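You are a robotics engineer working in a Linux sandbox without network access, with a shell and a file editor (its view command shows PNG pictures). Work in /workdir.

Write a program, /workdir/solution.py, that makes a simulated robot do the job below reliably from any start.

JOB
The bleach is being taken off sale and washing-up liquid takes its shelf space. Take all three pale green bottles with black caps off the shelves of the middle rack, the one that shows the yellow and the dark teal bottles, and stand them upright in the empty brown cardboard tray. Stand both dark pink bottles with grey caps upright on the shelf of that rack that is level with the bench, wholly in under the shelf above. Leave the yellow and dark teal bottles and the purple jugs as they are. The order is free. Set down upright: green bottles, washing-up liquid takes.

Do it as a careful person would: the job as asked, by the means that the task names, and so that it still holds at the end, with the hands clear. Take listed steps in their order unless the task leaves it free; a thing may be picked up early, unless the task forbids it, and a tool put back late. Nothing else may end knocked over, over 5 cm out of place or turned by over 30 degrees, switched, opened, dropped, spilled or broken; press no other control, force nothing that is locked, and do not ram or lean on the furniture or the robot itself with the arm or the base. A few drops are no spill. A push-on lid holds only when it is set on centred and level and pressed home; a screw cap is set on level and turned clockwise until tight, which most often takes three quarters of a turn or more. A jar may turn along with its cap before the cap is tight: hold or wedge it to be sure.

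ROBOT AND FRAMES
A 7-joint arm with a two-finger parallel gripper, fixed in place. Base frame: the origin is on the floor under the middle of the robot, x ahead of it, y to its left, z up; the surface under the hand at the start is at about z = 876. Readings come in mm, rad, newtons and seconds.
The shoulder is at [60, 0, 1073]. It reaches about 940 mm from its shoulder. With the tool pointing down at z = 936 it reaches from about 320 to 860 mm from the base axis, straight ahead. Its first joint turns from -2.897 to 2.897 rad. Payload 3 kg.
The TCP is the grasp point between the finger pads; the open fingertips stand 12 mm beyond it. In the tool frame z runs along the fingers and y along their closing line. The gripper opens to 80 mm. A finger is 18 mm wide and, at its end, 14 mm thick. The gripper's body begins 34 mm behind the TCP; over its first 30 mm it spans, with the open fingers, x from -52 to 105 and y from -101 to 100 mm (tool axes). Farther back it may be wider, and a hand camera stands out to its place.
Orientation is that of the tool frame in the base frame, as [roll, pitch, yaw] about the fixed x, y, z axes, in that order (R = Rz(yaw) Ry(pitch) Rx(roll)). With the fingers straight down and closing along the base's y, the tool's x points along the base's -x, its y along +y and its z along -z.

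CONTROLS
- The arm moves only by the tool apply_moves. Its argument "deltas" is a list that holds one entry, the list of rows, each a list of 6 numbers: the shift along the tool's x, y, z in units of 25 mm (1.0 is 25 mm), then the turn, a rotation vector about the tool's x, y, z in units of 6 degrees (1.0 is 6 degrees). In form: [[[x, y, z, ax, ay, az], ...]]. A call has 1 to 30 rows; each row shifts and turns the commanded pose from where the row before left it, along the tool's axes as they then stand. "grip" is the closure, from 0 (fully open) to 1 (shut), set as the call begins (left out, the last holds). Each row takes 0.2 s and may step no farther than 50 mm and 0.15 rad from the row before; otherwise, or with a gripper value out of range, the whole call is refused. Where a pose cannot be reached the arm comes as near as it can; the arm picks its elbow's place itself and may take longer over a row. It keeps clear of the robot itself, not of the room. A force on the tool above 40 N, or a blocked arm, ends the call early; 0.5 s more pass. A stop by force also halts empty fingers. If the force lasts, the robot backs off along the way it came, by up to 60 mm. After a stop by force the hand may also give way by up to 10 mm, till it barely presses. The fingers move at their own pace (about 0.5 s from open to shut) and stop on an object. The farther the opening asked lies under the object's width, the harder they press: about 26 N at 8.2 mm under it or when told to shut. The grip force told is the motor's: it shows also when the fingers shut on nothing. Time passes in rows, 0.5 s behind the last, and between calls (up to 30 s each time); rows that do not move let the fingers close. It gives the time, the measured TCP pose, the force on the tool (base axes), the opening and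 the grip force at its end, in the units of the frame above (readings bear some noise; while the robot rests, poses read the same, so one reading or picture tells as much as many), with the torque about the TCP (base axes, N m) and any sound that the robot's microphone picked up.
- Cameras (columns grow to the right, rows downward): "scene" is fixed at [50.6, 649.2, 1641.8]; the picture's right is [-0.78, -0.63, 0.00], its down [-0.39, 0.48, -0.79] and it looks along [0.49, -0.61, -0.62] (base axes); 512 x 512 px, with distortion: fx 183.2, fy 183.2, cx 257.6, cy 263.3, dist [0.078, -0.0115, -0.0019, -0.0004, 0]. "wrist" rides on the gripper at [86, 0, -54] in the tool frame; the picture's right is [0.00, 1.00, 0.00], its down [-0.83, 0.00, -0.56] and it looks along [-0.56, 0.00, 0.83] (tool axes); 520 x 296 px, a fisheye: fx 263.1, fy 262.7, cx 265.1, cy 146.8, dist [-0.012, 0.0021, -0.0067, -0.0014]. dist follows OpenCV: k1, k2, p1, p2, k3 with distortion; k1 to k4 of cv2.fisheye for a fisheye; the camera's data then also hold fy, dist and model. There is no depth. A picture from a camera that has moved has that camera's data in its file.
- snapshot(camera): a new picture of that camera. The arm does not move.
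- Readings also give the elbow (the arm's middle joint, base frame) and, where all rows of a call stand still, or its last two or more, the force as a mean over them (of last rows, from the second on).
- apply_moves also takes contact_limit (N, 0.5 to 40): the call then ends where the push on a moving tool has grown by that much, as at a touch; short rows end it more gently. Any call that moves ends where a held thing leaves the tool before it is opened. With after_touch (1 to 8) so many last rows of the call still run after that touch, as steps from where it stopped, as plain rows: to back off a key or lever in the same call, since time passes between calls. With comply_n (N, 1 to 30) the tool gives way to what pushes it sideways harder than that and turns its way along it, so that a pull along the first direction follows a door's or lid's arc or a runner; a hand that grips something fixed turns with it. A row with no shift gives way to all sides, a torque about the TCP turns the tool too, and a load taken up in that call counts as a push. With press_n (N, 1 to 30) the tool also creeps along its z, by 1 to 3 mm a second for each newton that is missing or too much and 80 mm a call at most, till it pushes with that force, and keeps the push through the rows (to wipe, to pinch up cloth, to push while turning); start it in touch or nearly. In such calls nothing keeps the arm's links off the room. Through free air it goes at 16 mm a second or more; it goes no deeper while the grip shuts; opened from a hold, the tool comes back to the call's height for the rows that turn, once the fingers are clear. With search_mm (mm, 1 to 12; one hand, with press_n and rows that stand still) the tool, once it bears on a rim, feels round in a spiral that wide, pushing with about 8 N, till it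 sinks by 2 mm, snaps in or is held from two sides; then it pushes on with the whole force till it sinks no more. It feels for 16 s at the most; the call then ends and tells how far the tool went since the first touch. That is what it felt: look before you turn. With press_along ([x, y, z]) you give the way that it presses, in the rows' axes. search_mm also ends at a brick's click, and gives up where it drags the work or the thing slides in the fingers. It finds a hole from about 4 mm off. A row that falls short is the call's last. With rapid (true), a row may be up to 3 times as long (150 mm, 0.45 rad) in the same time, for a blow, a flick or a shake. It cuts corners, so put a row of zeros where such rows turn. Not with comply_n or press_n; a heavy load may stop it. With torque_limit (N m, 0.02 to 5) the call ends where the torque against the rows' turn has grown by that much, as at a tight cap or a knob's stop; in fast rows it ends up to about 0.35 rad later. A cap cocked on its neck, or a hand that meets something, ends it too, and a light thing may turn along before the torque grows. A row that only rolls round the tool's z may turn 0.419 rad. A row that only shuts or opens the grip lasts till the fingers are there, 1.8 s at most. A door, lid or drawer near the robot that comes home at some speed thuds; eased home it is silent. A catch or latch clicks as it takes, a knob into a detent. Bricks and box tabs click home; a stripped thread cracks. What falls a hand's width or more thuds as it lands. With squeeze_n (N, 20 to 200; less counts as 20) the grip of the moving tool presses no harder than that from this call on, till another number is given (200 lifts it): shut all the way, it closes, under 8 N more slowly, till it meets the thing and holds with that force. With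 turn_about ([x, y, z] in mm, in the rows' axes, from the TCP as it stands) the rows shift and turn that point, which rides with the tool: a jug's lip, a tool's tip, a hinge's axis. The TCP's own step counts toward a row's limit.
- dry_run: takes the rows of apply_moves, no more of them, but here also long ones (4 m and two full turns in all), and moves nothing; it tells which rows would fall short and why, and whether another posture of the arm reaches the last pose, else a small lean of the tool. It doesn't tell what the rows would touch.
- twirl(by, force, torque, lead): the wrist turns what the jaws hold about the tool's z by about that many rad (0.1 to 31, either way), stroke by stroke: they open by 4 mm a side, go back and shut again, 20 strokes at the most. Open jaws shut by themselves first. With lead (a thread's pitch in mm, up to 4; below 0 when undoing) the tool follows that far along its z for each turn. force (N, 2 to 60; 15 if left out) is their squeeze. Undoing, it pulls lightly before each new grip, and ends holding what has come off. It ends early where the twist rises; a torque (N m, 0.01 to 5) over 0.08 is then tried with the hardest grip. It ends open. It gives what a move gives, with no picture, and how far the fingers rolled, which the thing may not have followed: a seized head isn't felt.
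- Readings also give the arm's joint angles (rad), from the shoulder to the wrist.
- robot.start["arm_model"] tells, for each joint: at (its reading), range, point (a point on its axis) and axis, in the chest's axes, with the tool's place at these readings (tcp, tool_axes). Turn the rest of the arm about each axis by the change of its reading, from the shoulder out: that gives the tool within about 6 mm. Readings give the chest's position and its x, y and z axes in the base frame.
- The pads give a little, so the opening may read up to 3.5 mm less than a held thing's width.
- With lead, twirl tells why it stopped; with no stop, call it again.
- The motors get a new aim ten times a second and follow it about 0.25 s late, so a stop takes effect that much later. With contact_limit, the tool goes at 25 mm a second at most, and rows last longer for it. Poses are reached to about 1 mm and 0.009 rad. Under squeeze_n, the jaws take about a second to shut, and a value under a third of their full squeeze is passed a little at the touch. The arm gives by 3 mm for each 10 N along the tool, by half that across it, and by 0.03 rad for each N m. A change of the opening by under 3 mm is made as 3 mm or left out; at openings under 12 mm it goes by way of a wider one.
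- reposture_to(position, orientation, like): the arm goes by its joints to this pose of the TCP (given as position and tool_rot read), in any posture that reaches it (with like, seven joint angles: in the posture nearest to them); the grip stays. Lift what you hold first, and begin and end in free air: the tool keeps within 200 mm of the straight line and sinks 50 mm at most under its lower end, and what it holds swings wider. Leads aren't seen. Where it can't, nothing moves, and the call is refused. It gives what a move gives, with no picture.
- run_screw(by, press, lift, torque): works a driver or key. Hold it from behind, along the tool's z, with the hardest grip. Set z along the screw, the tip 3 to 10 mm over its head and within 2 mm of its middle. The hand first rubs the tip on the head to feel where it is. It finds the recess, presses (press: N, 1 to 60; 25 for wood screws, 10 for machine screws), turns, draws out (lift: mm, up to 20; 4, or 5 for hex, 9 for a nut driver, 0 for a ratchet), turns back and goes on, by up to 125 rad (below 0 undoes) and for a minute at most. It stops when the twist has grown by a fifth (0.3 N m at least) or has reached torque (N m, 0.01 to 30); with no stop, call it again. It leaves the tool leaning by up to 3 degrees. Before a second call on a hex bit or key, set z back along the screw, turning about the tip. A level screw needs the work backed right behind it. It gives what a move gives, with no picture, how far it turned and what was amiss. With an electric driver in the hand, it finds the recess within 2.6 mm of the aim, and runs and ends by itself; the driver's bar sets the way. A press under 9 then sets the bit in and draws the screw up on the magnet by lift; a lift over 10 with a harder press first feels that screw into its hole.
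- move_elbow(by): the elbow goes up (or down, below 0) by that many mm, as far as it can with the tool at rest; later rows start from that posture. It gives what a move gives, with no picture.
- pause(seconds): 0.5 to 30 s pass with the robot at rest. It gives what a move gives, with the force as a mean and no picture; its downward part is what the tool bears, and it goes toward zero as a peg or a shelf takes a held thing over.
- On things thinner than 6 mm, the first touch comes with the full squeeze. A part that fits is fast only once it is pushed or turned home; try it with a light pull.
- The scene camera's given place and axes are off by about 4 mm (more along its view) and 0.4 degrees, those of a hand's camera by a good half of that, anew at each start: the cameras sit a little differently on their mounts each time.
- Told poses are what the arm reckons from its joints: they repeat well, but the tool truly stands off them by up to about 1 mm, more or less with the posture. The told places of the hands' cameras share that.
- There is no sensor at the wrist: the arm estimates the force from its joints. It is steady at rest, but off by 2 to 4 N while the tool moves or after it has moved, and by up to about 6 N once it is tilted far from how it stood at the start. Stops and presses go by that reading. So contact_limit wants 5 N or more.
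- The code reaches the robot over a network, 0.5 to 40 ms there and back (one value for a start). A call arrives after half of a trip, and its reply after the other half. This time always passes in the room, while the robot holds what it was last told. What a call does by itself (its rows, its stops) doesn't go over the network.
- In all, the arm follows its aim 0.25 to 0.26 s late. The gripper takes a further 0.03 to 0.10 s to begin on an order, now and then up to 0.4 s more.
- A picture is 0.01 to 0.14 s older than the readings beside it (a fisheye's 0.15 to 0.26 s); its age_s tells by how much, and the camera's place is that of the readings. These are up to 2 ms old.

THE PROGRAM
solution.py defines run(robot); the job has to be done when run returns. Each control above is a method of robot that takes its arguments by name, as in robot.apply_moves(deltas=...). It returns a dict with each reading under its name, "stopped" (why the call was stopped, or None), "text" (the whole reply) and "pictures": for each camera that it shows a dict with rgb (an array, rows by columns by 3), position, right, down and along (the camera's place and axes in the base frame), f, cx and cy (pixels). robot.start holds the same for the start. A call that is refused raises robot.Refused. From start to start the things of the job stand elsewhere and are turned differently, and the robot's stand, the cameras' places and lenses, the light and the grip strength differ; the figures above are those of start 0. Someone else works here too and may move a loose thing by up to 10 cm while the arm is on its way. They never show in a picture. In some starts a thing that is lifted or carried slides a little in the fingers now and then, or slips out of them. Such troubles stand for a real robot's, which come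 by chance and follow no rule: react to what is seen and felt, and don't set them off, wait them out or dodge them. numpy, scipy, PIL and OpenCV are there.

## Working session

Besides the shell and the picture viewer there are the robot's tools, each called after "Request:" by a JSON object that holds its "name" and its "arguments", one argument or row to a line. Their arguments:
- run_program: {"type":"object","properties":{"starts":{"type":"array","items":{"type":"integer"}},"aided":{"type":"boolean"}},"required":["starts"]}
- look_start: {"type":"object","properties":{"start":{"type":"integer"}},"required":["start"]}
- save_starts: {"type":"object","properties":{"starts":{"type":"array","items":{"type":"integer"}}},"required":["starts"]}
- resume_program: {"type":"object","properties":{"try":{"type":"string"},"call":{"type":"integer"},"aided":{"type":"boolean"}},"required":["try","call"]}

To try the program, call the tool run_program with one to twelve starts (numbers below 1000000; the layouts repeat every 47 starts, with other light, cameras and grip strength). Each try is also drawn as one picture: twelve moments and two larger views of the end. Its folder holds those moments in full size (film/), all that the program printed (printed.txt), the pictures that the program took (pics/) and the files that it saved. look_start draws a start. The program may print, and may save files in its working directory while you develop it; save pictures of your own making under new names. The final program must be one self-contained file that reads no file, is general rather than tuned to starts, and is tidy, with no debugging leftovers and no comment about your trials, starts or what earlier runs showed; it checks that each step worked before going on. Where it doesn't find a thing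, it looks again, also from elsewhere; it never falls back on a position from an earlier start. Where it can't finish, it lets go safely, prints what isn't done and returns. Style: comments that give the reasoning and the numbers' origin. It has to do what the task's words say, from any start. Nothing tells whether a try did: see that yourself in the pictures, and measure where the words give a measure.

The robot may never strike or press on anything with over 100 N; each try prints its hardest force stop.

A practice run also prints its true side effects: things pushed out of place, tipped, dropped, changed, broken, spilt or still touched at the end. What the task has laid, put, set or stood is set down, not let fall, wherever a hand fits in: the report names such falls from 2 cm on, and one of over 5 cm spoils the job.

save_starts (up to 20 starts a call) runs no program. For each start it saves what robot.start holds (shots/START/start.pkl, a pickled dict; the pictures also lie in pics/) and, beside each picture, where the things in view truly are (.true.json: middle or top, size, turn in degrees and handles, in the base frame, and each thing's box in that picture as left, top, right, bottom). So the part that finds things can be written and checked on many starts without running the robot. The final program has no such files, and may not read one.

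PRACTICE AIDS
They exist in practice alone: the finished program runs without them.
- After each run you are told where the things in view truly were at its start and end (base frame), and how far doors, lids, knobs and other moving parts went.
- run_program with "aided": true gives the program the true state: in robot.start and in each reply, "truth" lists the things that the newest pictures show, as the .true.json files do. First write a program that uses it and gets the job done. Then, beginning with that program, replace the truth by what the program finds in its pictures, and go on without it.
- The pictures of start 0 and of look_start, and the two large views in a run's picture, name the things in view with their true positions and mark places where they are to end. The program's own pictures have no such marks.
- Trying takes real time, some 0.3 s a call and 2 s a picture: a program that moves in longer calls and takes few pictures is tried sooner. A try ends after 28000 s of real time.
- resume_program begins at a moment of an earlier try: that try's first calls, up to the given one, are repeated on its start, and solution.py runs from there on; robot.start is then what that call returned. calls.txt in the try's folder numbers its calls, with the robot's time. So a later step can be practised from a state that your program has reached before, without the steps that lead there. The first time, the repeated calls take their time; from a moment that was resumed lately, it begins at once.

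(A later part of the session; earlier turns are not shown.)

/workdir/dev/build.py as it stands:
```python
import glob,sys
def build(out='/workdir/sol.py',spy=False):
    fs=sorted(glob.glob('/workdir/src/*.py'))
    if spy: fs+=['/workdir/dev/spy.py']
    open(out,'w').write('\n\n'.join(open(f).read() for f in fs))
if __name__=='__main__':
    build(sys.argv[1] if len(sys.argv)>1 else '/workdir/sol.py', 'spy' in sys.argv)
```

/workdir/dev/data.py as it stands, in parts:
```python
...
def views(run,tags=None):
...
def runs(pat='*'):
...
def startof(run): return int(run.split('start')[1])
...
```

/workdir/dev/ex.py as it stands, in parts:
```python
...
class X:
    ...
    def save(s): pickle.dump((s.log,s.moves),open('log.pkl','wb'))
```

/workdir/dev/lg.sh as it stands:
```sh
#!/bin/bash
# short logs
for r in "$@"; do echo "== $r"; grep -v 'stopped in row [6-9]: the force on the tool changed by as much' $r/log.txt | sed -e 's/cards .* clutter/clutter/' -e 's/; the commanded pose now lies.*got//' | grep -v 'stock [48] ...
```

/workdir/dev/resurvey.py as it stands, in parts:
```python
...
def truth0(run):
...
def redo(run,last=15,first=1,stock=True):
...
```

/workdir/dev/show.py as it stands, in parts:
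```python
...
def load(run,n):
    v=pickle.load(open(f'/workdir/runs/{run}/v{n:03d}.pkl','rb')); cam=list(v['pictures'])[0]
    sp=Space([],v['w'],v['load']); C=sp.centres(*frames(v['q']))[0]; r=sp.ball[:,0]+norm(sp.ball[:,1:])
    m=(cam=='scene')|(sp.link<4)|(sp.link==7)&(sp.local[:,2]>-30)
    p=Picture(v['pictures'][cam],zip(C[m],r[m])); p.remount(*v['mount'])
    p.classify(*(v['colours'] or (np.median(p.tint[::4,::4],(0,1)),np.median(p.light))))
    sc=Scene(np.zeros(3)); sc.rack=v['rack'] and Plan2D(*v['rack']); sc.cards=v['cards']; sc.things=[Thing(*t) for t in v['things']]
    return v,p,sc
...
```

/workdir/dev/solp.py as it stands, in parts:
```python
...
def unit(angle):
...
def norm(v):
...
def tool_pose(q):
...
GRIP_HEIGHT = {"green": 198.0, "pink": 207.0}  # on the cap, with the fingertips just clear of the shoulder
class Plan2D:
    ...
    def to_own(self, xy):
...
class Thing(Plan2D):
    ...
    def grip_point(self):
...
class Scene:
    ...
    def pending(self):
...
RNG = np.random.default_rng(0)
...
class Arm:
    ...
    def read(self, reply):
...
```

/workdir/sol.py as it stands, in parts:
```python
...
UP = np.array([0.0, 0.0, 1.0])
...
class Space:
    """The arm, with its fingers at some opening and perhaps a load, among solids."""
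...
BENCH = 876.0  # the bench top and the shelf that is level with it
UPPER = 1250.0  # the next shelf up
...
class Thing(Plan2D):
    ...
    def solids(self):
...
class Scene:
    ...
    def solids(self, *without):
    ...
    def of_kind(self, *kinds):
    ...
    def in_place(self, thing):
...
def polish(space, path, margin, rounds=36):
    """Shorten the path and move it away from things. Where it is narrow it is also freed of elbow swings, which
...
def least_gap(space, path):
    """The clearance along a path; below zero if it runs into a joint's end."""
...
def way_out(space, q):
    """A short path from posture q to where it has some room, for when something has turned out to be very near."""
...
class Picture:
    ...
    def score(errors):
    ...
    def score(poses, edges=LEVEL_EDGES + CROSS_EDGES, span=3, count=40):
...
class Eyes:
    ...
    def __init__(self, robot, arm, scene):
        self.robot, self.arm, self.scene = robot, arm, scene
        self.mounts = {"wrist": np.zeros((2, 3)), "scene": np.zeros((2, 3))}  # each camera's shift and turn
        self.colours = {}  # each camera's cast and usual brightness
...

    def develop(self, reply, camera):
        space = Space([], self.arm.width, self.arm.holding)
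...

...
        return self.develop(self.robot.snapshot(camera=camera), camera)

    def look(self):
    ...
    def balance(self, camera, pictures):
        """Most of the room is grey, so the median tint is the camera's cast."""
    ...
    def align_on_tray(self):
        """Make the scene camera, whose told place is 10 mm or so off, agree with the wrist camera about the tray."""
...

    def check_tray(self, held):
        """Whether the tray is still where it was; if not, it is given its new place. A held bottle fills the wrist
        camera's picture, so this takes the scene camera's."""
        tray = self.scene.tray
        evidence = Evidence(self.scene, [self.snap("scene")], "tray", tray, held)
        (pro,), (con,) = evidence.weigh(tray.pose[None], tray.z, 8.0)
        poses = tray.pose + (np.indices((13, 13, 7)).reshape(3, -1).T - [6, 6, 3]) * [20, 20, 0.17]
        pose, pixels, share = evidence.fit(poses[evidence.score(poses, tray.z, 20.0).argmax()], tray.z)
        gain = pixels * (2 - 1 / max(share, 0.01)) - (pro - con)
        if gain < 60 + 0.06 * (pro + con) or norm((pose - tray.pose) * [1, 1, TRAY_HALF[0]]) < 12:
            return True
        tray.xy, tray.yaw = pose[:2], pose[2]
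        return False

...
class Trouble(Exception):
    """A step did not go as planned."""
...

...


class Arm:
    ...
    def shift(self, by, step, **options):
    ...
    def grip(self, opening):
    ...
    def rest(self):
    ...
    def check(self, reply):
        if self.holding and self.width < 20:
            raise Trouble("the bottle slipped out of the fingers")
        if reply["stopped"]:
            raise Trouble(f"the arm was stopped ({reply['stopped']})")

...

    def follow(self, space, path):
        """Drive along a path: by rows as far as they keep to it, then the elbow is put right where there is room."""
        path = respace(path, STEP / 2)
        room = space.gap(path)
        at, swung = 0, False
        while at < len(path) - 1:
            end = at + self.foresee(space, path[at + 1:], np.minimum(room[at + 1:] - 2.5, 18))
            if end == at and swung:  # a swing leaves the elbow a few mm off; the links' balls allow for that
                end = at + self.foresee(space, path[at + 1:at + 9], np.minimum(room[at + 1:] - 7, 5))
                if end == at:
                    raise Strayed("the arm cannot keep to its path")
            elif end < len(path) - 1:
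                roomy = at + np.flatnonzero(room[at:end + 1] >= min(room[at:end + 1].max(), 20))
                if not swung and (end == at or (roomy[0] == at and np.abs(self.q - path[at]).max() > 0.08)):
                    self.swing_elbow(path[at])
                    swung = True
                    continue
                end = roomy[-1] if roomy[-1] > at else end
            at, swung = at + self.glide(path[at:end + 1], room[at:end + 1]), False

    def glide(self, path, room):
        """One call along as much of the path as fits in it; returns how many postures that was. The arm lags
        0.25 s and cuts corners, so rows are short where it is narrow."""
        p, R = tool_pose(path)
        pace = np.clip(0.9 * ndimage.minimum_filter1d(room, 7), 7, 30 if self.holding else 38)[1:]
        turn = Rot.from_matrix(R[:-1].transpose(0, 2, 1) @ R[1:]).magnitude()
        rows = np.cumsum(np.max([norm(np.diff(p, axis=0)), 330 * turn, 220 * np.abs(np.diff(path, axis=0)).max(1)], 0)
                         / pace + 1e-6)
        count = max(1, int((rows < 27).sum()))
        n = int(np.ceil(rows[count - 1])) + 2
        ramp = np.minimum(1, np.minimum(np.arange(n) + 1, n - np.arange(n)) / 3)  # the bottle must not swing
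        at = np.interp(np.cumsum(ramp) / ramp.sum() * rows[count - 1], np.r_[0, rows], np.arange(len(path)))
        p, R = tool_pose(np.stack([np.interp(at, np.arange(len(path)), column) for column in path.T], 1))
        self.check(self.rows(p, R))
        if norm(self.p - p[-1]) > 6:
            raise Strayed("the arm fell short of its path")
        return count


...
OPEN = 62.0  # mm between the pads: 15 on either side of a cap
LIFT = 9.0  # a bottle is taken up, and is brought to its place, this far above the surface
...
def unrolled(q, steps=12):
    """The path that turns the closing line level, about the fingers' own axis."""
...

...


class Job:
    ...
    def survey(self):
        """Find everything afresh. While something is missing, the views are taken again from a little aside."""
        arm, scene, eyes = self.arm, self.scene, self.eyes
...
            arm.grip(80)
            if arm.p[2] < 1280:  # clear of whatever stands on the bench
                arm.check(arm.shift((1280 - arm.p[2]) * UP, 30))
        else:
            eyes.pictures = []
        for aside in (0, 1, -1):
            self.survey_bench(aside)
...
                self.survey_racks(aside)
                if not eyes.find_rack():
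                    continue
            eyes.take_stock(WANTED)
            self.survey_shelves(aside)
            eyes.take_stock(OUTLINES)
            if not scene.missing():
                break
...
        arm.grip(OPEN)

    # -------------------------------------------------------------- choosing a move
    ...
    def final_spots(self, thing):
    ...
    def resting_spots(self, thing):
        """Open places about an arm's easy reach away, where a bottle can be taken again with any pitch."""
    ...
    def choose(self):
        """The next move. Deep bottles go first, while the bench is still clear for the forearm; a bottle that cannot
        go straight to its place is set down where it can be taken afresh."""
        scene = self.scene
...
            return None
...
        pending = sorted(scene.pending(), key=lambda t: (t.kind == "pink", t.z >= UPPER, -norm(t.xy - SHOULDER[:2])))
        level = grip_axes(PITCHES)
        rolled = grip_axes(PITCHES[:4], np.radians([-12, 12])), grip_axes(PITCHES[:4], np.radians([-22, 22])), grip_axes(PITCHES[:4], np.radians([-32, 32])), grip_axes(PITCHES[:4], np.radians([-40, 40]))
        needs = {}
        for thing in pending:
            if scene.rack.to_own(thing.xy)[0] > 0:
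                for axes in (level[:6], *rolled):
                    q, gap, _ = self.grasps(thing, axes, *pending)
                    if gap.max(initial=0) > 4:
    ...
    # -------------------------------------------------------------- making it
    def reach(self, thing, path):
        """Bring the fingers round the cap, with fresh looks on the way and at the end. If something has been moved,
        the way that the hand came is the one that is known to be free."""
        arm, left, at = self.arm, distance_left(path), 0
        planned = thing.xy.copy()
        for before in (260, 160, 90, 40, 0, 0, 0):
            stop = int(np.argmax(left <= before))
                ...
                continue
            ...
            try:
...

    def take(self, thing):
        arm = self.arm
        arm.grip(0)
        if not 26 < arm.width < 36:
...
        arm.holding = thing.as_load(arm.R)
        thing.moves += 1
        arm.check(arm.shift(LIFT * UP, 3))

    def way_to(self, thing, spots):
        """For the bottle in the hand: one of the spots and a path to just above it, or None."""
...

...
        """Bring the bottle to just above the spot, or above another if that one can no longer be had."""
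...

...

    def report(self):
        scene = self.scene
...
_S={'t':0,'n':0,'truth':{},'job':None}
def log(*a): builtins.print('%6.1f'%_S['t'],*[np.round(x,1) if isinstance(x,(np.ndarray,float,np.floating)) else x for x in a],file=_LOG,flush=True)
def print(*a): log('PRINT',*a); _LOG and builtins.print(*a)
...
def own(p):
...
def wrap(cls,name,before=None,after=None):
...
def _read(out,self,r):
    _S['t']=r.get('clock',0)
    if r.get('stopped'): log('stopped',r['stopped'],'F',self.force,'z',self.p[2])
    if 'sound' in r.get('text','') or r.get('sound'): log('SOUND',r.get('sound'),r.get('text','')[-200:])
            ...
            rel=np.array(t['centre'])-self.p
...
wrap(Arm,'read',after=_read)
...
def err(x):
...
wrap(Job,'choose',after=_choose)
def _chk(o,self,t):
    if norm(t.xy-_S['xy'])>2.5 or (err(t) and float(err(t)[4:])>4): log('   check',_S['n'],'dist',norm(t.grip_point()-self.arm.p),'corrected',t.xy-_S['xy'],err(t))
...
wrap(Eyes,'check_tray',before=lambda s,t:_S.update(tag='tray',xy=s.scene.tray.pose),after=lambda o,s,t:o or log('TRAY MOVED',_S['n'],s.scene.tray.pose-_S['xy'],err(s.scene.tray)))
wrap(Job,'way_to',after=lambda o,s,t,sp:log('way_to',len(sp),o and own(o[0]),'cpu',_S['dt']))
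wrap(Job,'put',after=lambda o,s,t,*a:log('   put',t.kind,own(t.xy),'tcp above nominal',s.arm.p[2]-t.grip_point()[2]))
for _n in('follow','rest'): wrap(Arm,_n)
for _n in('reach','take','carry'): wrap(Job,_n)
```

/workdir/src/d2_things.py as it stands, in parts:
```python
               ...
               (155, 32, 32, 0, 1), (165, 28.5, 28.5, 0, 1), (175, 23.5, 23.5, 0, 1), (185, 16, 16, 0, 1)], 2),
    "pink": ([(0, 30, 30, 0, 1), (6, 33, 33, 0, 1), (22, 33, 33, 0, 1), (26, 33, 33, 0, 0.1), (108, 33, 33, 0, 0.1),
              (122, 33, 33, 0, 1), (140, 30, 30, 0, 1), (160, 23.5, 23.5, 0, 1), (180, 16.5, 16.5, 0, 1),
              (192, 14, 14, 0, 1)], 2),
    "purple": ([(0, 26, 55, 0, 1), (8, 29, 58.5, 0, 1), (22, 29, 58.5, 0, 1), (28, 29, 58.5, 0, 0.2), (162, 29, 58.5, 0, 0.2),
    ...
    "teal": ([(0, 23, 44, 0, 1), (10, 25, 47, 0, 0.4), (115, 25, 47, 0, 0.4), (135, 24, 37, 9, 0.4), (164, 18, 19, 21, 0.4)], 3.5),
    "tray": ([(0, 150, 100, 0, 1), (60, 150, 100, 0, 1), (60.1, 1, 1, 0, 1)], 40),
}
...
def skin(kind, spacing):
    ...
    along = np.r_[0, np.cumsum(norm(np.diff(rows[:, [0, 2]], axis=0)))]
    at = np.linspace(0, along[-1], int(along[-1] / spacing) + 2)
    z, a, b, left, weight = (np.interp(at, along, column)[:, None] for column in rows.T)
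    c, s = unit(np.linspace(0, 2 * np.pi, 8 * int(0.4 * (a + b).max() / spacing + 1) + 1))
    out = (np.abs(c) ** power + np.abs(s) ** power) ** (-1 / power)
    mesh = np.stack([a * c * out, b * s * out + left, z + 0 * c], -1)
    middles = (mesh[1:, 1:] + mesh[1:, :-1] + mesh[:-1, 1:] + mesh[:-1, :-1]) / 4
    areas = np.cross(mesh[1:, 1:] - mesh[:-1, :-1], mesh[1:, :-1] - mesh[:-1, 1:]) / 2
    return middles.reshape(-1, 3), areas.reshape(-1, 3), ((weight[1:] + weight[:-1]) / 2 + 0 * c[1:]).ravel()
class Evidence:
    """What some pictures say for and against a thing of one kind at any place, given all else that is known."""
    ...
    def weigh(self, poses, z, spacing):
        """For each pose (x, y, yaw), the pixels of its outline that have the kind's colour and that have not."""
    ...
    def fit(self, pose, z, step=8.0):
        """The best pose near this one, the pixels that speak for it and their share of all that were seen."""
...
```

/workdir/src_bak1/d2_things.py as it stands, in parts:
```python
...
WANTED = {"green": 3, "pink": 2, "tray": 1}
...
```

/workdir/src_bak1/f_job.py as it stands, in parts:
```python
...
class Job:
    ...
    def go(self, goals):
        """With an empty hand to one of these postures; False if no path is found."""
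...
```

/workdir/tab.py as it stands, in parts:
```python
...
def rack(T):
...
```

View /workdir/pics/t.png

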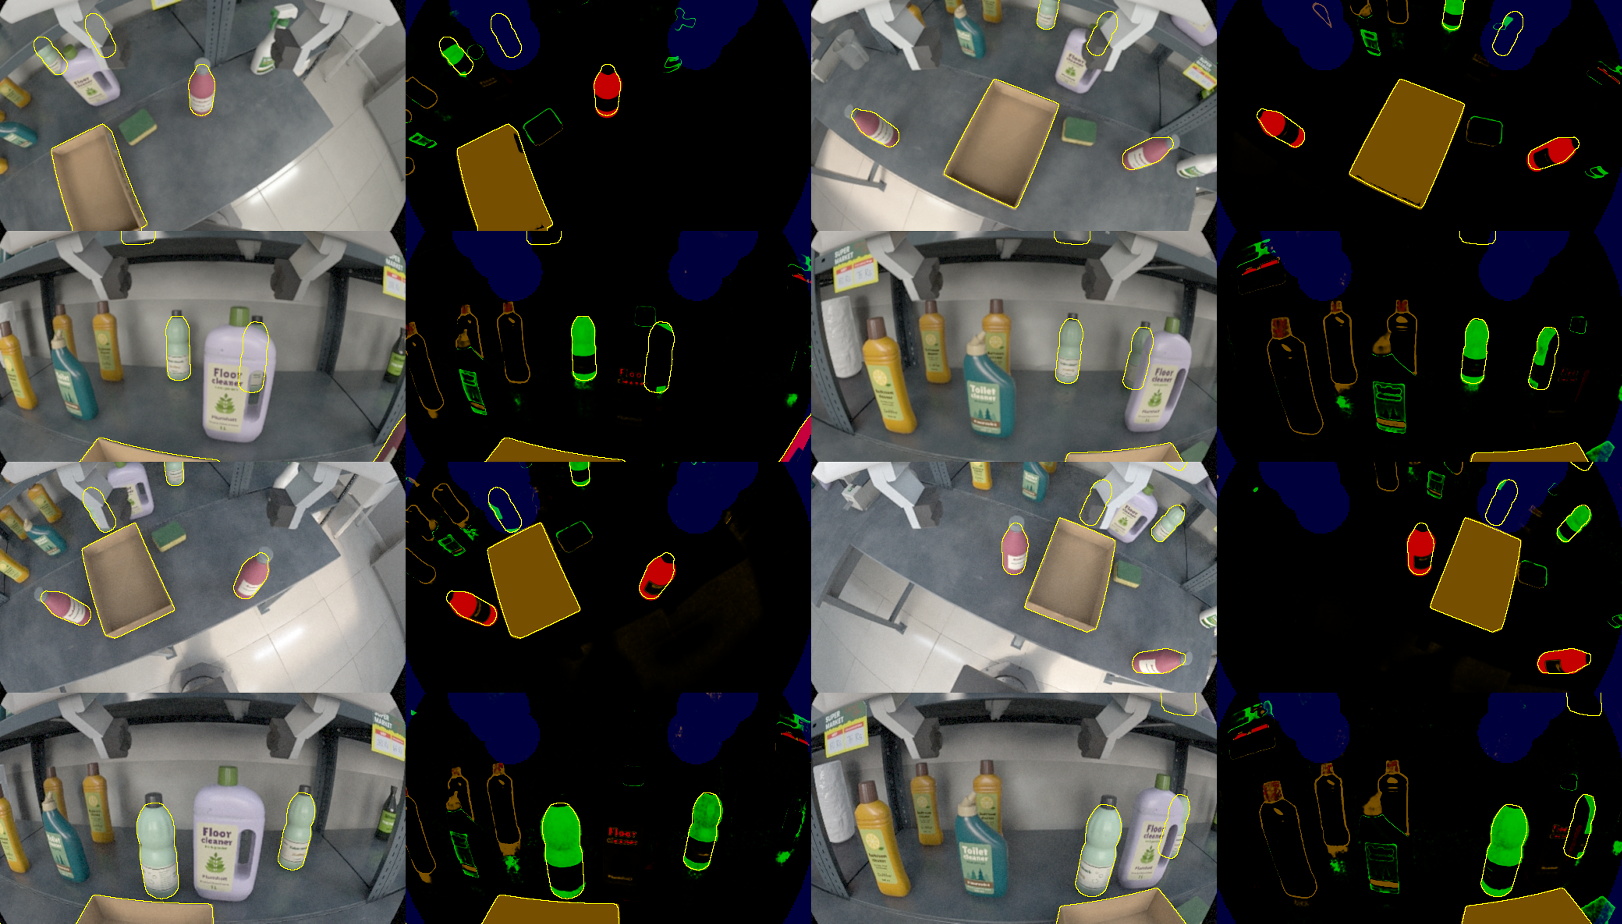

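```bash
cd /workdir && export OMP_NUM_THREADS=1 && cat > dev/t16.py <<'E'
from resurvey import *
E={}
for run in sum([runs(a) for a in sys.argv[1:]],[]):
    if startof(run)%47==25 or not os.path.exists(f'shots/{startof(run)%47}'): continue
    t=time.time(); e,sc=redo(run); R,T=truth0(run); msg=''
    for th in sc.things:
        m=[x for x in T if x.kind==th.kind and x.z==th.z and norm(x.xy-th.xy)<35]
        if not m: msg+=f' GHOST {th.kind} {R.to_own(th.xy).round()} {th.z}'; continue
        T.remove(m[0]); d=R.to_own(th.xy)-R.to_own(m[0].xy); dy=0 if th.kind in GRIP_HEIGHT else (np.degrees(th.yaw-m[0].yaw)+90)%180-90
        E.setdefault((th.kind,)+(() if th.kind in WANTED else (th.z,*(R.to_own(m[0].xy)+.01).round())),[]).append([*d,dy])
        if th.kind in WANTED and norm(d)>4: msg+=f' {th.kind} {R.to_own(th.xy).round()} {d.round(1)}'
    print(run,round(time.time()-t),msg,[('MISSED',x.kind,*R.to_own(x.xy).round().tolist(),x.z) for x in T if x.kind in WANTED or x.z<1000 or R.to_own(x.xy)[0]<150] or '',flush=True)
np.set_printoptions(suppress=True)
for k,v in sorted(E.items()): v=np.array(v); print(' '.join(str(x) for x in k),len(v),v.mean(0).round(1),v.std(0).round(1))
E
python3 - <<'E'
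def sub(f,a,b):
    s=open(f).read(); assert s.count(a)==1,(f,a,s.count(a)); open(f,'w').write(s.replace(a,b))
sub('src/d2_things.py','''    middles = (mesh[1:, 1:] + mesh[1:, :-1] + mesh[:-1, 1:] + mesh[:-1, :-1]) / 4
''','''    # A point anywhere in each patch, as their middles would leave the outline loose by half a patch.
    up, on = np.random.default_rng(0).random((2, len(at) - 1, len(c) - 1, 1))
    rings = up * mesh[1:, 1:] + (1 - up) * mesh[:-1, 1:], up * mesh[1:, :-1] + (1 - up) * mesh[:-1, :-1]
    middles = on * rings[0] + (1 - on) * rings[1]
''')
sub('src/d2_things.py','''    at = np.linspace(0, along[-1], int(along[-1] / spacing) + 2)
''','''    at = np.linspace(0, along[-1], int(along[-1] / spacing) + 2)
    if kind == "tray":  # its rim is a sharp edge
        at = np.union1d(at, along)
''')
sub('src/d2_things.py','''[(0, 150, 100, 0, 1), (60, 150, 100, 0, 1), (60.1, 1, 1, 0, 1)], 40)''','''[(0, 150, 100, 0, 1), (60, 150, 100, 0, 1), (60, 1, 1, 0, 1)], 100)''')
E
(python3 dev/t16.py '013*' '014_start4*' '014_start5[12]' > /tmp/a.txt &  sleep 3; python3 dev/t16.py '014_start5[3-9]' '014_start6*' > /tmp/b.txt; wait); cat /tmp/a.txt /tmp/b.txt
```

```text
013_start0 14  pink [-182.  347.] [-1.  -4.2] green [ 241. -441.] [ 2.4 -3.6] 
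013_start3 14  pink [-358. -548.] [-3.7  2.7] 
014_start48 14  pink [-186. -395.] [-3.4  3.9] GHOST teal [202. 393.] 1250.0 
014_start51 14  
014_start52 14  
green 15 [-0.4 -1.2  0. ] [1.  1.3 0. ]
pink 10 [-1.8 -0.2  0. ] [1.2 2.4 0. ]
purple 876.0 79.0 -167.0 5 [-2.8  0.4  3.2] [1.  1.2 1.4]
purple 1250.0 60.0 -348.0 5 [-5.4  0.4  0.4] [2.2 1.2 1. ]
purple 1250.0 267.0 -350.0 5 [ 0.3 -1.2  2. ] [5.7 3.1 3. ]
purple 1250.0 274.0 -142.0 5 [-0.4 -3.9  2.9] [2.1 1.5 1.4]
teal 876.0 85.0 183.0 5 [-0.9  0.3  0.7] [0.9 2.4 3.3]
teal 1250.0 54.0 239.0 5 [-0.8 -0.8  0.9] [2.  1.4 4.3]
teal 1250.0 64.0 369.0 5 [-1.5 -1.7  4.4] [2.4 3.4 5.7]
teal 1250.0 253.0 410.0 1 [ 5.7  6.9 -0.7] [0. 0. 0.]
teal 1250.0 273.0 82.0 5 [ 7.2  4.2 -6.2] [3.7 5.3 2.9]
teal 1250.0 288.0 250.0 5 [12.5  3.7 -3.8] [3.8 3.  7.9]
tray 5 [-0.6 -0.7 -0.1] [0.3 0.7 0.5]
yellow 876.0 58.0 386.0 5 [-2.3  0.  -6.1] [1.2 1.7 0.9]
yellow 876.0 271.0 192.0 5 [ 4.2  2.9 -7. ] [1.9 1.7 4.5]
yellow 876.0 283.0 375.0 5 [-2.4  0.6 -9.1] [1.4 1.9 1.4]
yellow 1250.0 64.0 102.0 5 [ 0.   0.  -1.7] [1.5 1.5 1.6]
014_start53 13  pink [-168.  411.] [-4.3 -1.1] 
014_start54 14  
014_start56 14  pink [-256. -635.] [-4.   2.1] 
014_start57 14  
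014_start60 14  GHOST teal [212. 400.] 1250.0 
green 15 [ 0.9 -0.8  0. ] [0.9 1.5 0. ]
pink 10 [-1.8 -0.3  0. ] [1.6 1.6 0. ]
purple 876.0 79.0 -167.0 5 [-2.3 -0.6  4.6] [0.8 1.  1.8]
purple 1250.0 60.0 -348.0 5 [-5.2 -0.1  2. ] [0.7 0.9 2.1]
purple 1250.0 267.0 -350.0 5 [-3.5 -0.1  4. ] [2.5 3.8 2. ]
purple 1250.0 274.0 -142.0 5 [ 1.9 -3.4  4.6] [2.4 1.6 1.8]
teal 876.0 85.0 183.0 5 [0.6 1.1 0.2] [1.1 2.2 5. ]
teal 1250.0 54.0 239.0 5 [0.2 0.  1.9] [1.7 1.6 4.8]
teal 1250.0 64.0 369.0 5 [-1.3 -1.2  8.2] [1.2 1.8 2. ]
teal 1250.0 253.0 410.0 1 [2.7 1.1 5. ] [0. 0. 0.]
teal 1250.0 273.0 82.0 5 [ 6.5  0.9 -0.6] [2.  3.  4.6]
teal 1250.0 288.0 250.0 4 [16.1  4.4  0.2] [3.  3.  6.1]
tray 5 [-0.1  0.3  0.1] [0.5 0.7 0.2]
yellow 876.0 58.0 386.0 5 [-1.1  1.  -6.8] [0.6 0.8 1.6]
yellow 876.0 271.0 192.0 5 [ 3.4  2.3 -3.5] [2.1 1.5 4.4]
yellow 876.0 283.0 375.0 5 [ 0.8  2.7 -8. ] [1.5 1.6 2.6]
yellow 1250.0 64.0 102.0 5 [ 0.8  0.2 -3.1] [0.9 0.7 3.9]
```

```bash
cd /workdir && export OMP_NUM_THREADS=1 && python3 - <<'E'
def sub(f,a,b):
    s=open(f).read(); assert s.count(a)==1,(f,a,s.count(a)); open(f,'w').write(s.replace(a,b))
sub('src/d2_things.py','''    "pink": ([(0, 30, 30, 0, 1), (6, 33, 33, 0, 1), (22, 33, 33, 0, 1), (26, 33, 33, 0, 0.1), (108, 33, 33, 0, 0.1),
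              (122, 33, 33, 0, 1), (140, 30, 30, 0, 1), (160, 23.5, 23.5, 0, 1), (180, 16.5, 16.5, 0, 1),
              (192, 14, 14, 0, 1)], 2),''','''    "pink": ([(0, 31, 31, 0, 1), (6, 34, 34, 0, 1), (22, 34, 34, 0, 1), (26, 34, 34, 0, 0.1), (108, 34, 34, 0, 0.1),
              (122, 34, 34, 0, 1), (140, 31, 31, 0, 1), (160, 24, 24, 0, 1), (180, 17, 17, 0, 1),
              (190, 14.5, 14.5, 0, 0.5), (197, 14.5, 14.5, 0, 0.5)], 2),''')
E
cat > dev/t17.py <<'E'
from resurvey import *
np.set_printoptions(suppress=True,linewidth=200)
def verdict(sc,p,th):
    ev=Evidence(sc,[p],th.kind,th); (pro,),(con,)=ev.weigh(th.pose[None],th.z,8.)
    if pro+con<800: return None
    pose,px,sh=ev.fit(th.pose,th.z); gain=(px*(2-1/max(sh,.01))-(pro-con))/(pro+con)
    sight,off=th.xy-p.position[:2],pose[:2]-th.xy; d=norm(sight); w=sight/d
    return [pro+con,pro/(pro+con),gain,off@w/d,off[0]*w[1]-off[1]*w[0],norm(off),sh]
rows=[]
for run in sum([runs(a) for a in sys.argv[1:]],[]):
    R,T=truth0(run)
    for v in views(run,['check']):
        if 'wrist' not in v['pictures']: continue
        v,p,sc=load(run,v['n']); tcp=tool_pose(v['q'])[0]
        for th in sc.pending():
            m=[x for x in T if x.kind==th.kind and x.z==th.z and norm(x.xy-th.xy)<18]
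            if not m: continue
            true=m[0].xy; d=norm(th.grip_point()-tcp)
            for k,size in enumerate((1.5,20,40,80)):
                th.xy=true+size*unit(RNG.uniform(0,6.3)); r=verdict(sc,p,th)
                if r is None and k==0: break
                rows.append([startof(run),v['n'],th.kind=='pink',d,size]+(r or [0]*7))
            th.xy=true
np.save('/tmp/rows%s.npy'%sys.argv[1][:3],np.array(rows))
E
(python3 dev/t17.py '013*' '014_start4*' '014_start5[12]' &  sleep 3; python3 dev/t17.py '014_start5[3-9]' '014_start6*'; wait); python3 - <<'E'
import numpy as np
np.set_printoptions(suppress=True,linewidth=200)
R=np.vstack([np.load('/tmp/rows013.npy'),np.load('/tmp/rows014.npy')])
s,n,pink,d,size,px,share,gain,along,side,off,sh=R.T
for lo,hi in((0,20),(20,60),(60,120),(120,200),(200,300),(300,3000)):
    m=(size<2)&(d>=lo)&(d<hi); P=lambda x,q:np.percentile(x[m],q).round(2)
    print(lo,m.sum(),'px',P(px,[5,50]),'share',P(share,[0,5,50]),'gain',P(gain,[50,95,100]),'along',P(along,[0,5,95,100]),'side',P(abs(side),[50,95,100]),'off',P(off,[50,95,100]))
print(R[(size<2)&((share<.5)|(gain>.3))].round(2))
E
```

```text
Traceback (most recent call last):
  File "/workdir/dev/t17.py", line 22, in <module>
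    rows.append([startof(run),v['n'],th.kind=='pink',d,size]+(r or [0]*7))
                              ~^^^^^
KeyError: 'n'
Traceback (most recent call last):
  File "/workdir/dev/t17.py", line 22, in <module>
    rows.append([startof(run),v['n'],th.kind=='pink',d,size]+(r or [0]*7))
                              ~^^^^^
KeyError: 'n'
Traceback (most recent call last):
  File "<stdin>", line 3, in <module>
FileNotFoundError: [Errno 2] No such file or directory: '/tmp/rows013.npy'
```

```bash
cd /workdir && export OMP_NUM_THREADS=1 && sed -i "s/v=pickle.load(open(f'\/workdir\/runs\/{run}\/v{n:03d}.pkl','rb')); cam/v=pickle.load(open(f'\/workdir\/runs\/{run}\/v{n:03d}.pkl','rb')); v['n']=n; cam/" dev/show.py
cat > dev/t18.py <<'E'
import numpy as np
np.set_printoptions(suppress=True,linewidth=200)
R=np.vstack([np.load('/tmp/rows013.npy'),np.load('/tmp/rows014.npy')])
s,n,pink,d,size,px,share,gain,along,side,off,sh=R.T
for lo,hi in((0,20),(20,60),(60,120),(120,200),(200,300),(300,3000)):
    m=(size<2)&(d>=lo)&(d<hi); P=lambda x,q:np.percentile(x[m],q).round(2)
    print(lo,m.sum(),'px',P(px,[5,50]),'share',P(share,[0,5,50]),'gain',P(gain,[50,95,100]),'along',P(along,[0,5,95,100]),'side',P(abs(side),[50,95,100]),'off',P(off,[50,95,100]))
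print(R[(size<2)&((share<.5)|(gain>.3))].round(2))
E
(python3 dev/t17.py '013*' '014_start4*' '014_start5[12]' &  sleep 3; python3 dev/t17.py '014_start5[3-9]' '014_start6*'; wait); python3 dev/t18.py
```

```text
0 59 px [33581.01 50138.02] share [0.4  0.58 0.86] gain [0.03 0.12 0.2 ] along [-0.12 -0.05  0.07  0.25] side [1.09 3.38 9.14] off [ 2.69  5.86 19.29]
20 60 px [16842.38 22885.01] share [0.66 0.7  0.86] gain [0.03 0.11 0.24] along [-0.13 -0.04  0.08  0.14] side [1.24 3.32 3.7 ] off [ 2.6  10.03 16.55]
60 63 px [ 4791.29 13100.37] share [0.18 0.75 0.84] gain [0.03 0.24 0.97] along [-0.21 -0.04  0.13  0.23] side [1.17 3.18 4.44] off [ 3.2  15.69 19.7 ]
120 37 px [1493.93 6889.75] share [0.7  0.74 0.83] gain [0.02 0.09 0.21] along [-0.03 -0.03  0.04  0.07] side [1.18 3.69 5.1 ] off [ 5.   11.11 11.88]
200 29 px [1933.95 4613.05] share [0.6  0.69 0.76] gain [0.03 0.08 0.1 ] along [-0.05 -0.03  0.07  0.14] side [0.93 2.39 3.74] off [ 6.95 18.06 27.02]
300 7 px [1182.74 1404.36] share [0.56 0.58 0.83] gain [0.08 0.15 0.16] along [-0.03 -0.03  0.07  0.07] side [2.75 5.64 6.45] off [12.54 30.33 33.02]
[[   54.      28.       0.      85.51     1.5   1344.33     0.18     0.97     0.09    -0.91     7.62     0.8 ]
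 [   57.      28.       0.       0.64     1.5  58151.19     0.47     0.02     0.02    -0.75     1.41     0.48]
 [   57.      29.       0.       9.45     1.5  76941.33     0.4      0.06     0.04     1.78     3.16     0.41]
 [   57.      46.       0.       0.79     1.5  68948.98     0.49     0.06    -0.      -3.64     3.64     0.52]
 [   57.      58.       1.      71.93     1.5   5689.64     0.8      0.32     0.04    -1.78     3.81     0.94]]
```

```bash
cd /workdir && cat >> dev/t18.py <<'E'
for G,O,S in((.25,10,.3),(.18,12,.3),(.15,15,.33)):
  alarm=(px>1500)&((sh<S)|((gain>G)&(off>O))); print(G,O,S)
  for lo,hi in((0,20),(20,60),(60,120),(120,200),(200,300)):
    print('  ',lo,[alarm[(size==z)&(d>=lo)&(d<hi)].mean().round(2).item() for z in(1.5,20,40,80)],'unseen',[(px[(size==z)&(d>=lo)&(d<hi)]<=1500).mean().round(2).item() for z in(1.5,20,40,80)])
E
python3 dev/t18.py | tail -18
```

```text
0.25 10 0.3
   0 [0.0, 0.92, 0.88, 0.8] unseen [0.0, 0.0, 0.08, 0.15]
   20 [0.0, 0.88, 0.98, 0.92] unseen [0.0, 0.0, 0.0, 0.08]
   60 [0.02, 0.68, 0.86, 0.84] unseen [0.02, 0.03, 0.1, 0.16]
   120 [0.0, 0.49, 0.95, 0.89] unseen [0.05, 0.08, 0.03, 0.11]
   200 [0.0, 0.48, 0.79, 0.76] unseen [0.03, 0.14, 0.07, 0.21]
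0.18 12 0.3
   0 [0.0, 0.95, 0.83, 0.8] unseen [0.0, 0.0, 0.08, 0.15]
   20 [0.0, 0.95, 0.98, 0.92] unseen [0.0, 0.0, 0.0, 0.08]
   60 [0.02, 0.83, 0.89, 0.84] unseen [0.02, 0.03, 0.1, 0.16]
   120 [0.0, 0.76, 0.95, 0.89] unseen [0.05, 0.08, 0.03, 0.11]
   200 [0.0, 0.59, 0.9, 0.76] unseen [0.03, 0.14, 0.07, 0.21]
0.15 15 0.33
   0 [0.0, 0.93, 0.81, 0.81] unseen [0.0, 0.0, 0.08, 0.15]
   20 [0.0, 0.93, 0.97, 0.92] unseen [0.0, 0.0, 0.0, 0.08]
   60 [0.03, 0.83, 0.89, 0.84] unseen [0.02, 0.03, 0.1, 0.16]
   120 [0.0, 0.7, 0.97, 0.89] unseen [0.05, 0.08, 0.03, 0.11]
   200 [0.0, 0.62, 0.86, 0.76] unseen [0.03, 0.14, 0.07, 0.21]
```

```bash
cd /workdir && export OMP_NUM_THREADS=1 && cat > dev/t19.py <<'E'
from resurvey import *
np.set_printoptions(suppress=True,linewidth=200)
def verdict(sc,p,th):
    ev=Evidence(sc,[p],th.kind,th); (pro,),(con,)=ev.weigh(th.pose[None],th.z,8.)
    if pro+con<60: return None
    pose,px,sh=ev.fit(th.pose,th.z); gain=(px*(2-1/max(sh,.01))-(pro-con))/(pro+con)
    sight,off=th.xy-p.position[:2],pose[:2]-th.xy; d=norm(sight); w=sight/d
    return [pro+con,pro/(pro+con),gain,off@w/d,off[0]*w[1]-off[1]*w[0],norm(off),sh]
rows=[]
for run in sum([runs(a) for a in sys.argv[1:]],[]):
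    R,T=truth0(run)
    for v in views(run,['tray']):
        v,p,sc=load(run,v['n']); tcp=tool_pose(v['q'])[0]
        if 'scene' not in v['pictures']: continue
        for th in sc.pending():
            m=[x for x in T if x.kind==th.kind and x.z==th.z and norm(x.xy-th.xy)<18]
            if not m: continue
            true=m[0].xy; d=norm(th.grip_point()-tcp)
            for k,size in enumerate((1.5,20,40,80)):
                th.xy=true+size*unit(RNG.uniform(0,6.3)); r=verdict(sc,p,th)
                if r is None and k==0: break
                if k==0 and r[6]<.3 and not any(x.kind==th.kind and norm(x.xy-true)<18 and x is not th for x in sc.things):
                    # the held one: it is gone from its place
                    nxt=[w for w in views(run) if w['n']>v['n'] and w['tag']!='tray'][0]
                    if not any(t[0]==th.kind and norm(t[1]-true)<18 for t in nxt['things']): break
                rows.append([startof(run),v['n'],th.kind=='pink',d,size]+(r or [0]*7))
            th.xy=true
np.save('/tmp/rows%s.npy'%sys.argv[1][:3],np.array(rows))
E
(python3 dev/t19.py '013*' '014_start4*' '014_start5[12]' &  sleep 3; python3 dev/t19.py '014_start5[3-9]' '014_start6*'; wait); python3 - <<'E'
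import numpy as np
np.set_printoptions(suppress=True,linewidth=200)
R=np.vstack([np.load('/tmp/rows013.npy'),np.load('/tmp/rows014.npy')])
s,n,pink,d,size,px,share,gain,along,side,off,sh=R.T
for k in(0,1):
    m=(size<2)&(pink==k); P=lambda x,q:np.percentile(x[m],q).round(2)
    print(k,m.sum(),'px',P(px,[5,50]),'share',P(share,[0,5,50]),'gain',P(gain,[50,95,100]),'along',P(along,[0,5,95,100]),'side',P(abs(side),[50,95,100]),'off',P(off,[50,95,100]))
print(R[(size<2)&((sh<.4)|(gain>.35)&(off>25))].round(2))
for G,O,S in((.35,25,.3),(.3,20,.3),(.45,25,.3)):
  alarm=(px>100)&((sh<S)|((gain>G)&(off>O))); print(G,O,S)
  for k in(0,1): print('  ',k,[alarm[(size==z)&(pink==k)].mean().round(2).item() for z in(1.5,20,40,80)])
E
```

```text
0 58 px [ 77.81 252.49] share [0.17 0.6  0.8 ] gain [0.06 0.28 0.57] along [-0.09 -0.01  0.04  0.05] side [ 2.82 10.49 39.17] off [14.88 48.03 89.98]
1 122 px [ 82.01 283.21] share [0.   0.77 0.88] gain [0.07 0.3  1.  ] along [-0.02 -0.01  0.03  0.74] side [  3.62  12.12 226.58] off [  7.02  17.86 304.4 ]
[[  52.     36.      0.    257.06    1.5    77.17    0.25    0.57   -0.04  -39.17   65.48    0.58]
 [  52.     37.      0.    394.35    1.5   266.42    0.17    0.34   -0.05  -33.39   69.07    0.32]
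 [  53.     48.      1.    284.28    1.5   399.13    0.      1.      0.74  108.47  290.87    0.33]
 [  54.     52.      1.    235.25    1.5   178.1     0.      1.      0.21 -226.58  304.4     0.55]]
0.35 25 0.3
   0 [0.0, 0.12, 0.72, 0.86]
   1 [0.02, 0.17, 0.84, 0.88]
0.3 20 0.3
   0 [0.02, 0.26, 0.74, 0.88]
   1 [0.02, 0.42, 0.86, 0.88]
0.45 25 0.3
   0 [0.0, 0.07, 0.69, 0.79]
   1 [0.02, 0.12, 0.75, 0.88]
```

```bash
cd /workdir && python3 - <<'E'
s=open('src/d3_eyes.py').read()
i=s.index('    def check_tray(self')
s=s[:i]+'''    def look_for(self, evidence, thing):
        """Give the thing the place within 120 mm of its old one that fits well, if there is one."""
        poses = thing.pose + (np.indices((13, 13, 1)).reshape(3, -1).T - [6, 6, 0]) * 20
        pose, _, share = evidence.fit(poses[evidence.score(poses, thing.z, 13.0).argmax()], thing.z)
        if share > 0.6:
            thing.xy, thing.yaw = pose[:2], pose[2]

    def check(self, camera, held=None):
        """Whether a fresh picture agrees about the tray and the bottles that are still to go. What it shows elsewhere
        is given that place, as well as one picture tells it. A doubt that a survey has dispelled is not raised again."""
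        picture, agreed = self.snap(camera), True
        for thing in self.scene.pending() + self.scene.of_kind("tray") * (camera == "scene"):
            if thing is held or any(camera == by and norm(thing.xy - xy) < 8 for by, xy in self.doubts):
                continue
            least, gain, way = NOISE["tray" if thing.kind == "tray" else camera]
            evidence = Evidence(self.scene, [picture], thing.kind, thing, held)
            (pro,), (con,) = evidence.weigh(thing.pose[None], thing.z, 8.0)
            if pro + con < least:
                continue
            pose, pixels, share = evidence.fit(thing.pose, thing.z)
            if share < 0.3 or (pixels * (2 - 1 / share) - (pro - con) > gain * (pro + con)
                               and norm((pose - thing.pose) * [1, 1, 100 * (thing.kind == "tray")]) > way):
                self.doubts.append((camera, thing.xy))
                self.look_for(evidence, thing)
                agreed = self.sure = False
        return agreed
'''
s='''# In one picture: the pixels that a thing must cover to be judged, and how much better (as a share of them) and how
# far away (mm) another place can seem through shade, gloss and the camera's own error.
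NOISE = {"wrist": (2000, 0.18, 12), "scene": (100, 0.35, 25), "tray": (500, 0.1, 12)}


'''+s
s=s.replace('''        self.pictures = [self.develop(robot.start, "wrist")]
''','''        self.pictures = [self.develop(robot.start, "wrist")]
        self.doubts, self.sure = [], False  # sure: nothing has cast doubt on the last survey
''')
s=s.replace('''    def snap(self, camera):
        self.arm.rest()  # a picture is up to 0.26 s older than the place that is told with it
''','''    def snap(self, camera):
        if camera == "wrist":
            self.arm.rest()  # its picture is up to 0.26 s older than the place that is told with it
''')
s=s.replace('''        tray, picture = self.scene.tray, self.snap("scene")
        self.balance("scene", [picture])
        pose = Evidence(self.scene, [picture], "tray", tray).fit(tray.pose, tray.z)[0]
        if norm(pose[:2] - tray.xy) < 25:
            self.mounts["scene"][0] += picture.axes[:, :2] @ (tray.xy - pose[:2])
''','''        picture = self.snap("scene")
        self.balance("scene", [picture])
        for tray in self.scene.of_kind("tray"):
            pose, pixels, _ = Evidence(self.scene, [picture], "tray", tray).fit(tray.pose, tray.z)
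            if pixels > 500 and norm(pose[:2] - tray.xy) < 25:
                self.mounts["scene"][0] += picture.axes[:, :2] @ (tray.xy - pose[:2])
''')
open('src/d3_eyes.py','w').write(s)

s=open('src/e_hand.py').read()
s=s.replace('''class Moved(Trouble):
    """Something is not where it was."""
''','''class Slipped(Trouble):
    """The load has left the fingers."""
''').replace('raise Trouble("the bottle slipped','raise Slipped("a bottle slipped')
s=s.replace('def follow(self, space, path):','def follow(self, space, path, **options):').replace('room[at:end + 1]), False','room[at:end + 1], **options), False')
s=s.replace('def glide(self, path, room):','def glide(self, path, room, **options):').replace('self.check(self.rows(p, R))','self.check(self.rows(p, R, **options))')
open('src/e_hand.py','w').write(s)

s=open('src/f_job.py').read()
s=s.replace('''        if scene.tray:
            eyes.align_on_tray()
        arm.grip(OPEN)
''','''        else:
            if scene.rack is None:
                raise Trouble("the rack was not found")
        eyes.align_on_tray()
        eyes.sure = True
        arm.grip(OPEN)
''')
s=s.replace('''        scene = self.scene
        empty = Space(scene.solids(), OPEN) if scene.rack else None
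        if empty is None:
            return None
        self.arm.follow(empty, way_out(empty, self.arm.q))
''','''        scene, empty = self.scene, Space(self.scene.solids(), OPEN)
        self.arm.follow(empty, way_out(empty, self.arm.q))
''')
s=s.replace('''def distance_left(path):
    """How far the TCP still has to go from each posture of a path."""
    return np.r_[np.cumsum(norm(np.diff(tool_pose(path)[0], axis=0))[::-1])[::-1], 0]
''','''def legs(path, marks):
    """A path in parts that end where the TCP has these distances left to go; each with its distance."""
    left, at = np.r_[np.cumsum(norm(np.diff(tool_pose(path)[0], axis=0))[::-1])[::-1], 0], 0
    for mark in marks:
        stop = int(np.argmax(left <= mark))
        if stop > at or mark == marks[0]:
            yield path[at:stop + 1], left[stop]
            at = stop
''')
i=s.index('    def reach(self'); j=s.index('    def take(self')
s=s[:i]+'''    def reach(self, path):
        """Bring the fingers round the cap, with fresh looks on the way: from afar the scene camera sees more, from near
        the wrist camera. If something has been moved, the way that the hand came is the one known to be free."""
        space, behind = Space(self.scene.solids(), OPEN), []
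        for leg, left in legs(path, (9999, 800, 450, 260, 160, 90, 40, 0)):
            self.arm.follow(space, leg)
            behind.append(leg)
            if not all(self.eyes.check(camera) for camera in ["wrist"] * (left <= 260) + ["scene"] * (left > 90)):
                back = np.vstack(behind[-4:])[::-1]
                if least_gap(Space(self.scene.solids(), OPEN), back) > 2:
                    self.arm.follow(space, back)
                raise Trouble("something seems to have been moved")

'''+s[j:]
i=s.index('    def carry(self'); j=s.index('    def report(self')
s=s[:i]+'''    def travel(self, thing, path):
        """Carry the bottle along a path; False if something is seen to have been moved. It fills the wrist camera's
        picture, so the scene camera keeps watch, last before the bottle's foot comes level with the tray's rim.
        The rest of the way is felt for."""
        arm, loaded = self.arm, Space(self.scene.solids(thing), 31, self.arm.holding)
        for leg, left in legs(path, (600, 260, 100, 0)):
            if left > 0:
                arm.follow(loaded, leg)
                if not self.eyes.check("scene", thing):
                    return False
            else:
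                arm.follow(loaded, leg, contact_limit=14)
        if abs(arm.R[2, 1]) > 0.05:
            arm.follow(loaded, unrolled(arm.q))
        return True

    def carry(self, thing, spot, path):
        """Bring the bottle to just above the spot or, if that can no longer be had, above another; returns which."""
        arm, origin = self.arm, np.r_[thing.xy, thing.z][None]
        loaded = Space(self.scene.solids(thing), 31, arm.holding)
        path = polish(loaded, np.vstack([arm.q, path[1:]]), 4, 9)  # the bottle was not taken exactly as planned
        way = (spot, path) if least_gap(loaded, path) > 2 else self.way_to(thing, spot[None])
        wanted, bumped = spot[None], False
        for _ in range(6):
            choices = [wanted, self.final_spots(thing)] * (not bumped) + [self.resting_spots(thing), origin]
            way = way or next(filter(None, (self.way_to(thing, spots) for spots in choices)), None)
            if way is None:
                break
            (spot, path), way = way, None
            try:
                if self.travel(thing, path):
                    return spot
                wanted = np.zeros((0, 3))
            except Strayed:
                pass
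            except Stopped:  # the scene must be wrong hereabouts, so the bottle is parked till after a new survey
                bumped, self.eyes.sure = True, False
                arm.check(arm.shift(LIFT * UP, 3))
        raise Trouble(f"no way was found for a {thing.kind} bottle")

    def put(self, thing, most):
        """Lower the bottle till it stands, by the given distance at most, and let go."""
        arm, bottom = self.arm, self.arm.p[2] - most
        try:
            while arm.p[2] > bottom + 1.5:
                arm.check(arm.shift(max(bottom - arm.p[2], -60) * UP, 2, contact_limit=6))
            self.eyes.sure = False  # it has met nothing, so its foot may be on a slant or the scene may be wrong
        except Stopped:
            pass
        self.let_go(thing)

    def let_go(self, thing):
        arm = self.arm
        over_shelf = arm.p[2] > UPPER and self.scene.rack.to_own(arm.p)[0] > 0
        thing.xy, thing.z = arm.p[:2].copy(), UPPER if over_shelf else BENCH
        arm.holding = None
        arm.grip(OPEN)

    def make(self, thing, approach, spot, path):
        self.reach(approach)
        try:
            self.take(thing)
            try:
                self.carry(thing, spot, path)
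            except Slipped:
                raise
            except Trouble:
                self.put(thing, self.arm.p[2] - GRIP_HEIGHT[thing.kind] - BENCH + 6)
                raise
            self.put(thing, LIFT + 8)
        except Slipped:
            self.let_go(thing)
            self.eyes.check("scene")
            raise

    def work(self):
        """Survey, move bottles till none is left or something is in doubt, and so on, till a survey leaves no move
        to make. So the last survey checks the result, and it ends with the hand well clear."""
        for _ in range(10):
            try:
                self.survey()
                moves = 0
                while self.eyes.sure and moves < 15 and (move := self.choose()):
                    moves += 1
                    with contextlib.suppress(Strayed):
                        self.make(*move)
                if moves == 0:
                    break
            except Trouble as why:
                print(f"Looking again: {why}.")

'''+s[j:]
s=s.replace('''        if not 26 < arm.width < 36:
            raise Trouble(f"the fingers closed to {arm.width:.0f} mm, not on a cap")
''','''        if not 26 < arm.width < 36:
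            arm.grip(OPEN)
            raise Trouble("the fingers did not close on a cap")
''')
open('src/f_job.py','w').write(s)
s=open('src/e_hand.py').read()
s=s.replace('''class Slipped(Trouble):''','''class Stopped(Trouble):
    """The arm or its load has met something."""


class Slipped(Trouble):''').replace('raise Trouble(f"the arm was stopped','raise Stopped(f"the arm was stopped')
open('src/e_hand.py','w').write(s)

s=open('dev/spy.py').read()
i=s.index('def _chk('); j=s.index("wrap(Job,'way_to'")
s=s[:i]+'''def _chk(o,self,cam,held=None):
    if not o: log('DOUBT',cam,_S['n'],'held' if held else '','tcp',own(self.arm.p),self.arm.p[2],'about',own(self.doubts[-1][1]),'now',[(t.kind,own(t.xy).tolist(),err(t)) for t in self.scene.things if norm(t.xy-_S['xy'][t])>.1])
wrap(Eyes,'check',before=lambda s,cam,held=None:_S.update(tag='tray' if held else 'check',xy={t:t.xy.copy() for t in s.scene.things}),after=_chk)
'''+s[j:]
s=s.replace("""            if abs(rel[2]-_S.get('rel',0))>2 or abs(t['tilt']-_S.get('tilt',0))>2.5: log('   held rel',rel.round(),'tilt',t['tilt']); _S['rel']=rel[2]; _S['tilt']=t['tilt']""",
"""            rel=rel@self.R
            if _S.get('rel') is None: _S['rel']=rel
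            if norm(rel-_S['rel'])>2.5: log('   SLID',(rel-_S['rel']).round(),'tilt',t['tilt'],'at',own(self.p),self.p[2]); _S['rel']=rel
    if not self.holding: _S['rel']=None""")
s=s.replace("log('   put',t.kind,own(t.xy),'tcp above nominal',s.arm.p[2]-t.grip_point()[2])","log('   put',t.kind,own(t.xy),'tcp above nominal',s.arm.p[2]-t.grip_point()[2]-4*(t.kind=='green' and s.scene.in_place(t)),'' if s.eyes.sure else 'UNSURE')")
s=s.replace("for _n in('reach','take','carry')","for _n in('reach','take','carry','travel')")
s=s.replace("if r.get('stopped'): log(","if r.get('stopped') and 'by as much as was asked' not in r['stopped']: log(")
open('dev/spy.py','w').write(s)
E
python3 dev/build.py sol.py spy && python3 -c "import sol" && cp sol.py solution.py; cat >> dev/lg.sh <<'E'
E
cat > dev/ev.sh <<'E'
#!/bin/bash
# only the events
for r in "$@"; do echo "== $r $(grep -c MOVE $r/log.txt) moves, $(tail -1 $r/log.txt | cut -c1-150)"; grep -E 'RAISED|DOUBT|SLID|way_to|SOUND|width|stopped|UNSURE|nominal (-?[2-9]|-?1[0-9])|pending \[\(' $r/log.txt | cut -c1-200; grep MISSING $r/log.txt | grep -v 'stock [48] pics' | sed -e 's/cards .* clutter/clutter/' | cut -c1-200; done
E
chmod +x dev/ev.sh
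```

```text
(no output)
```

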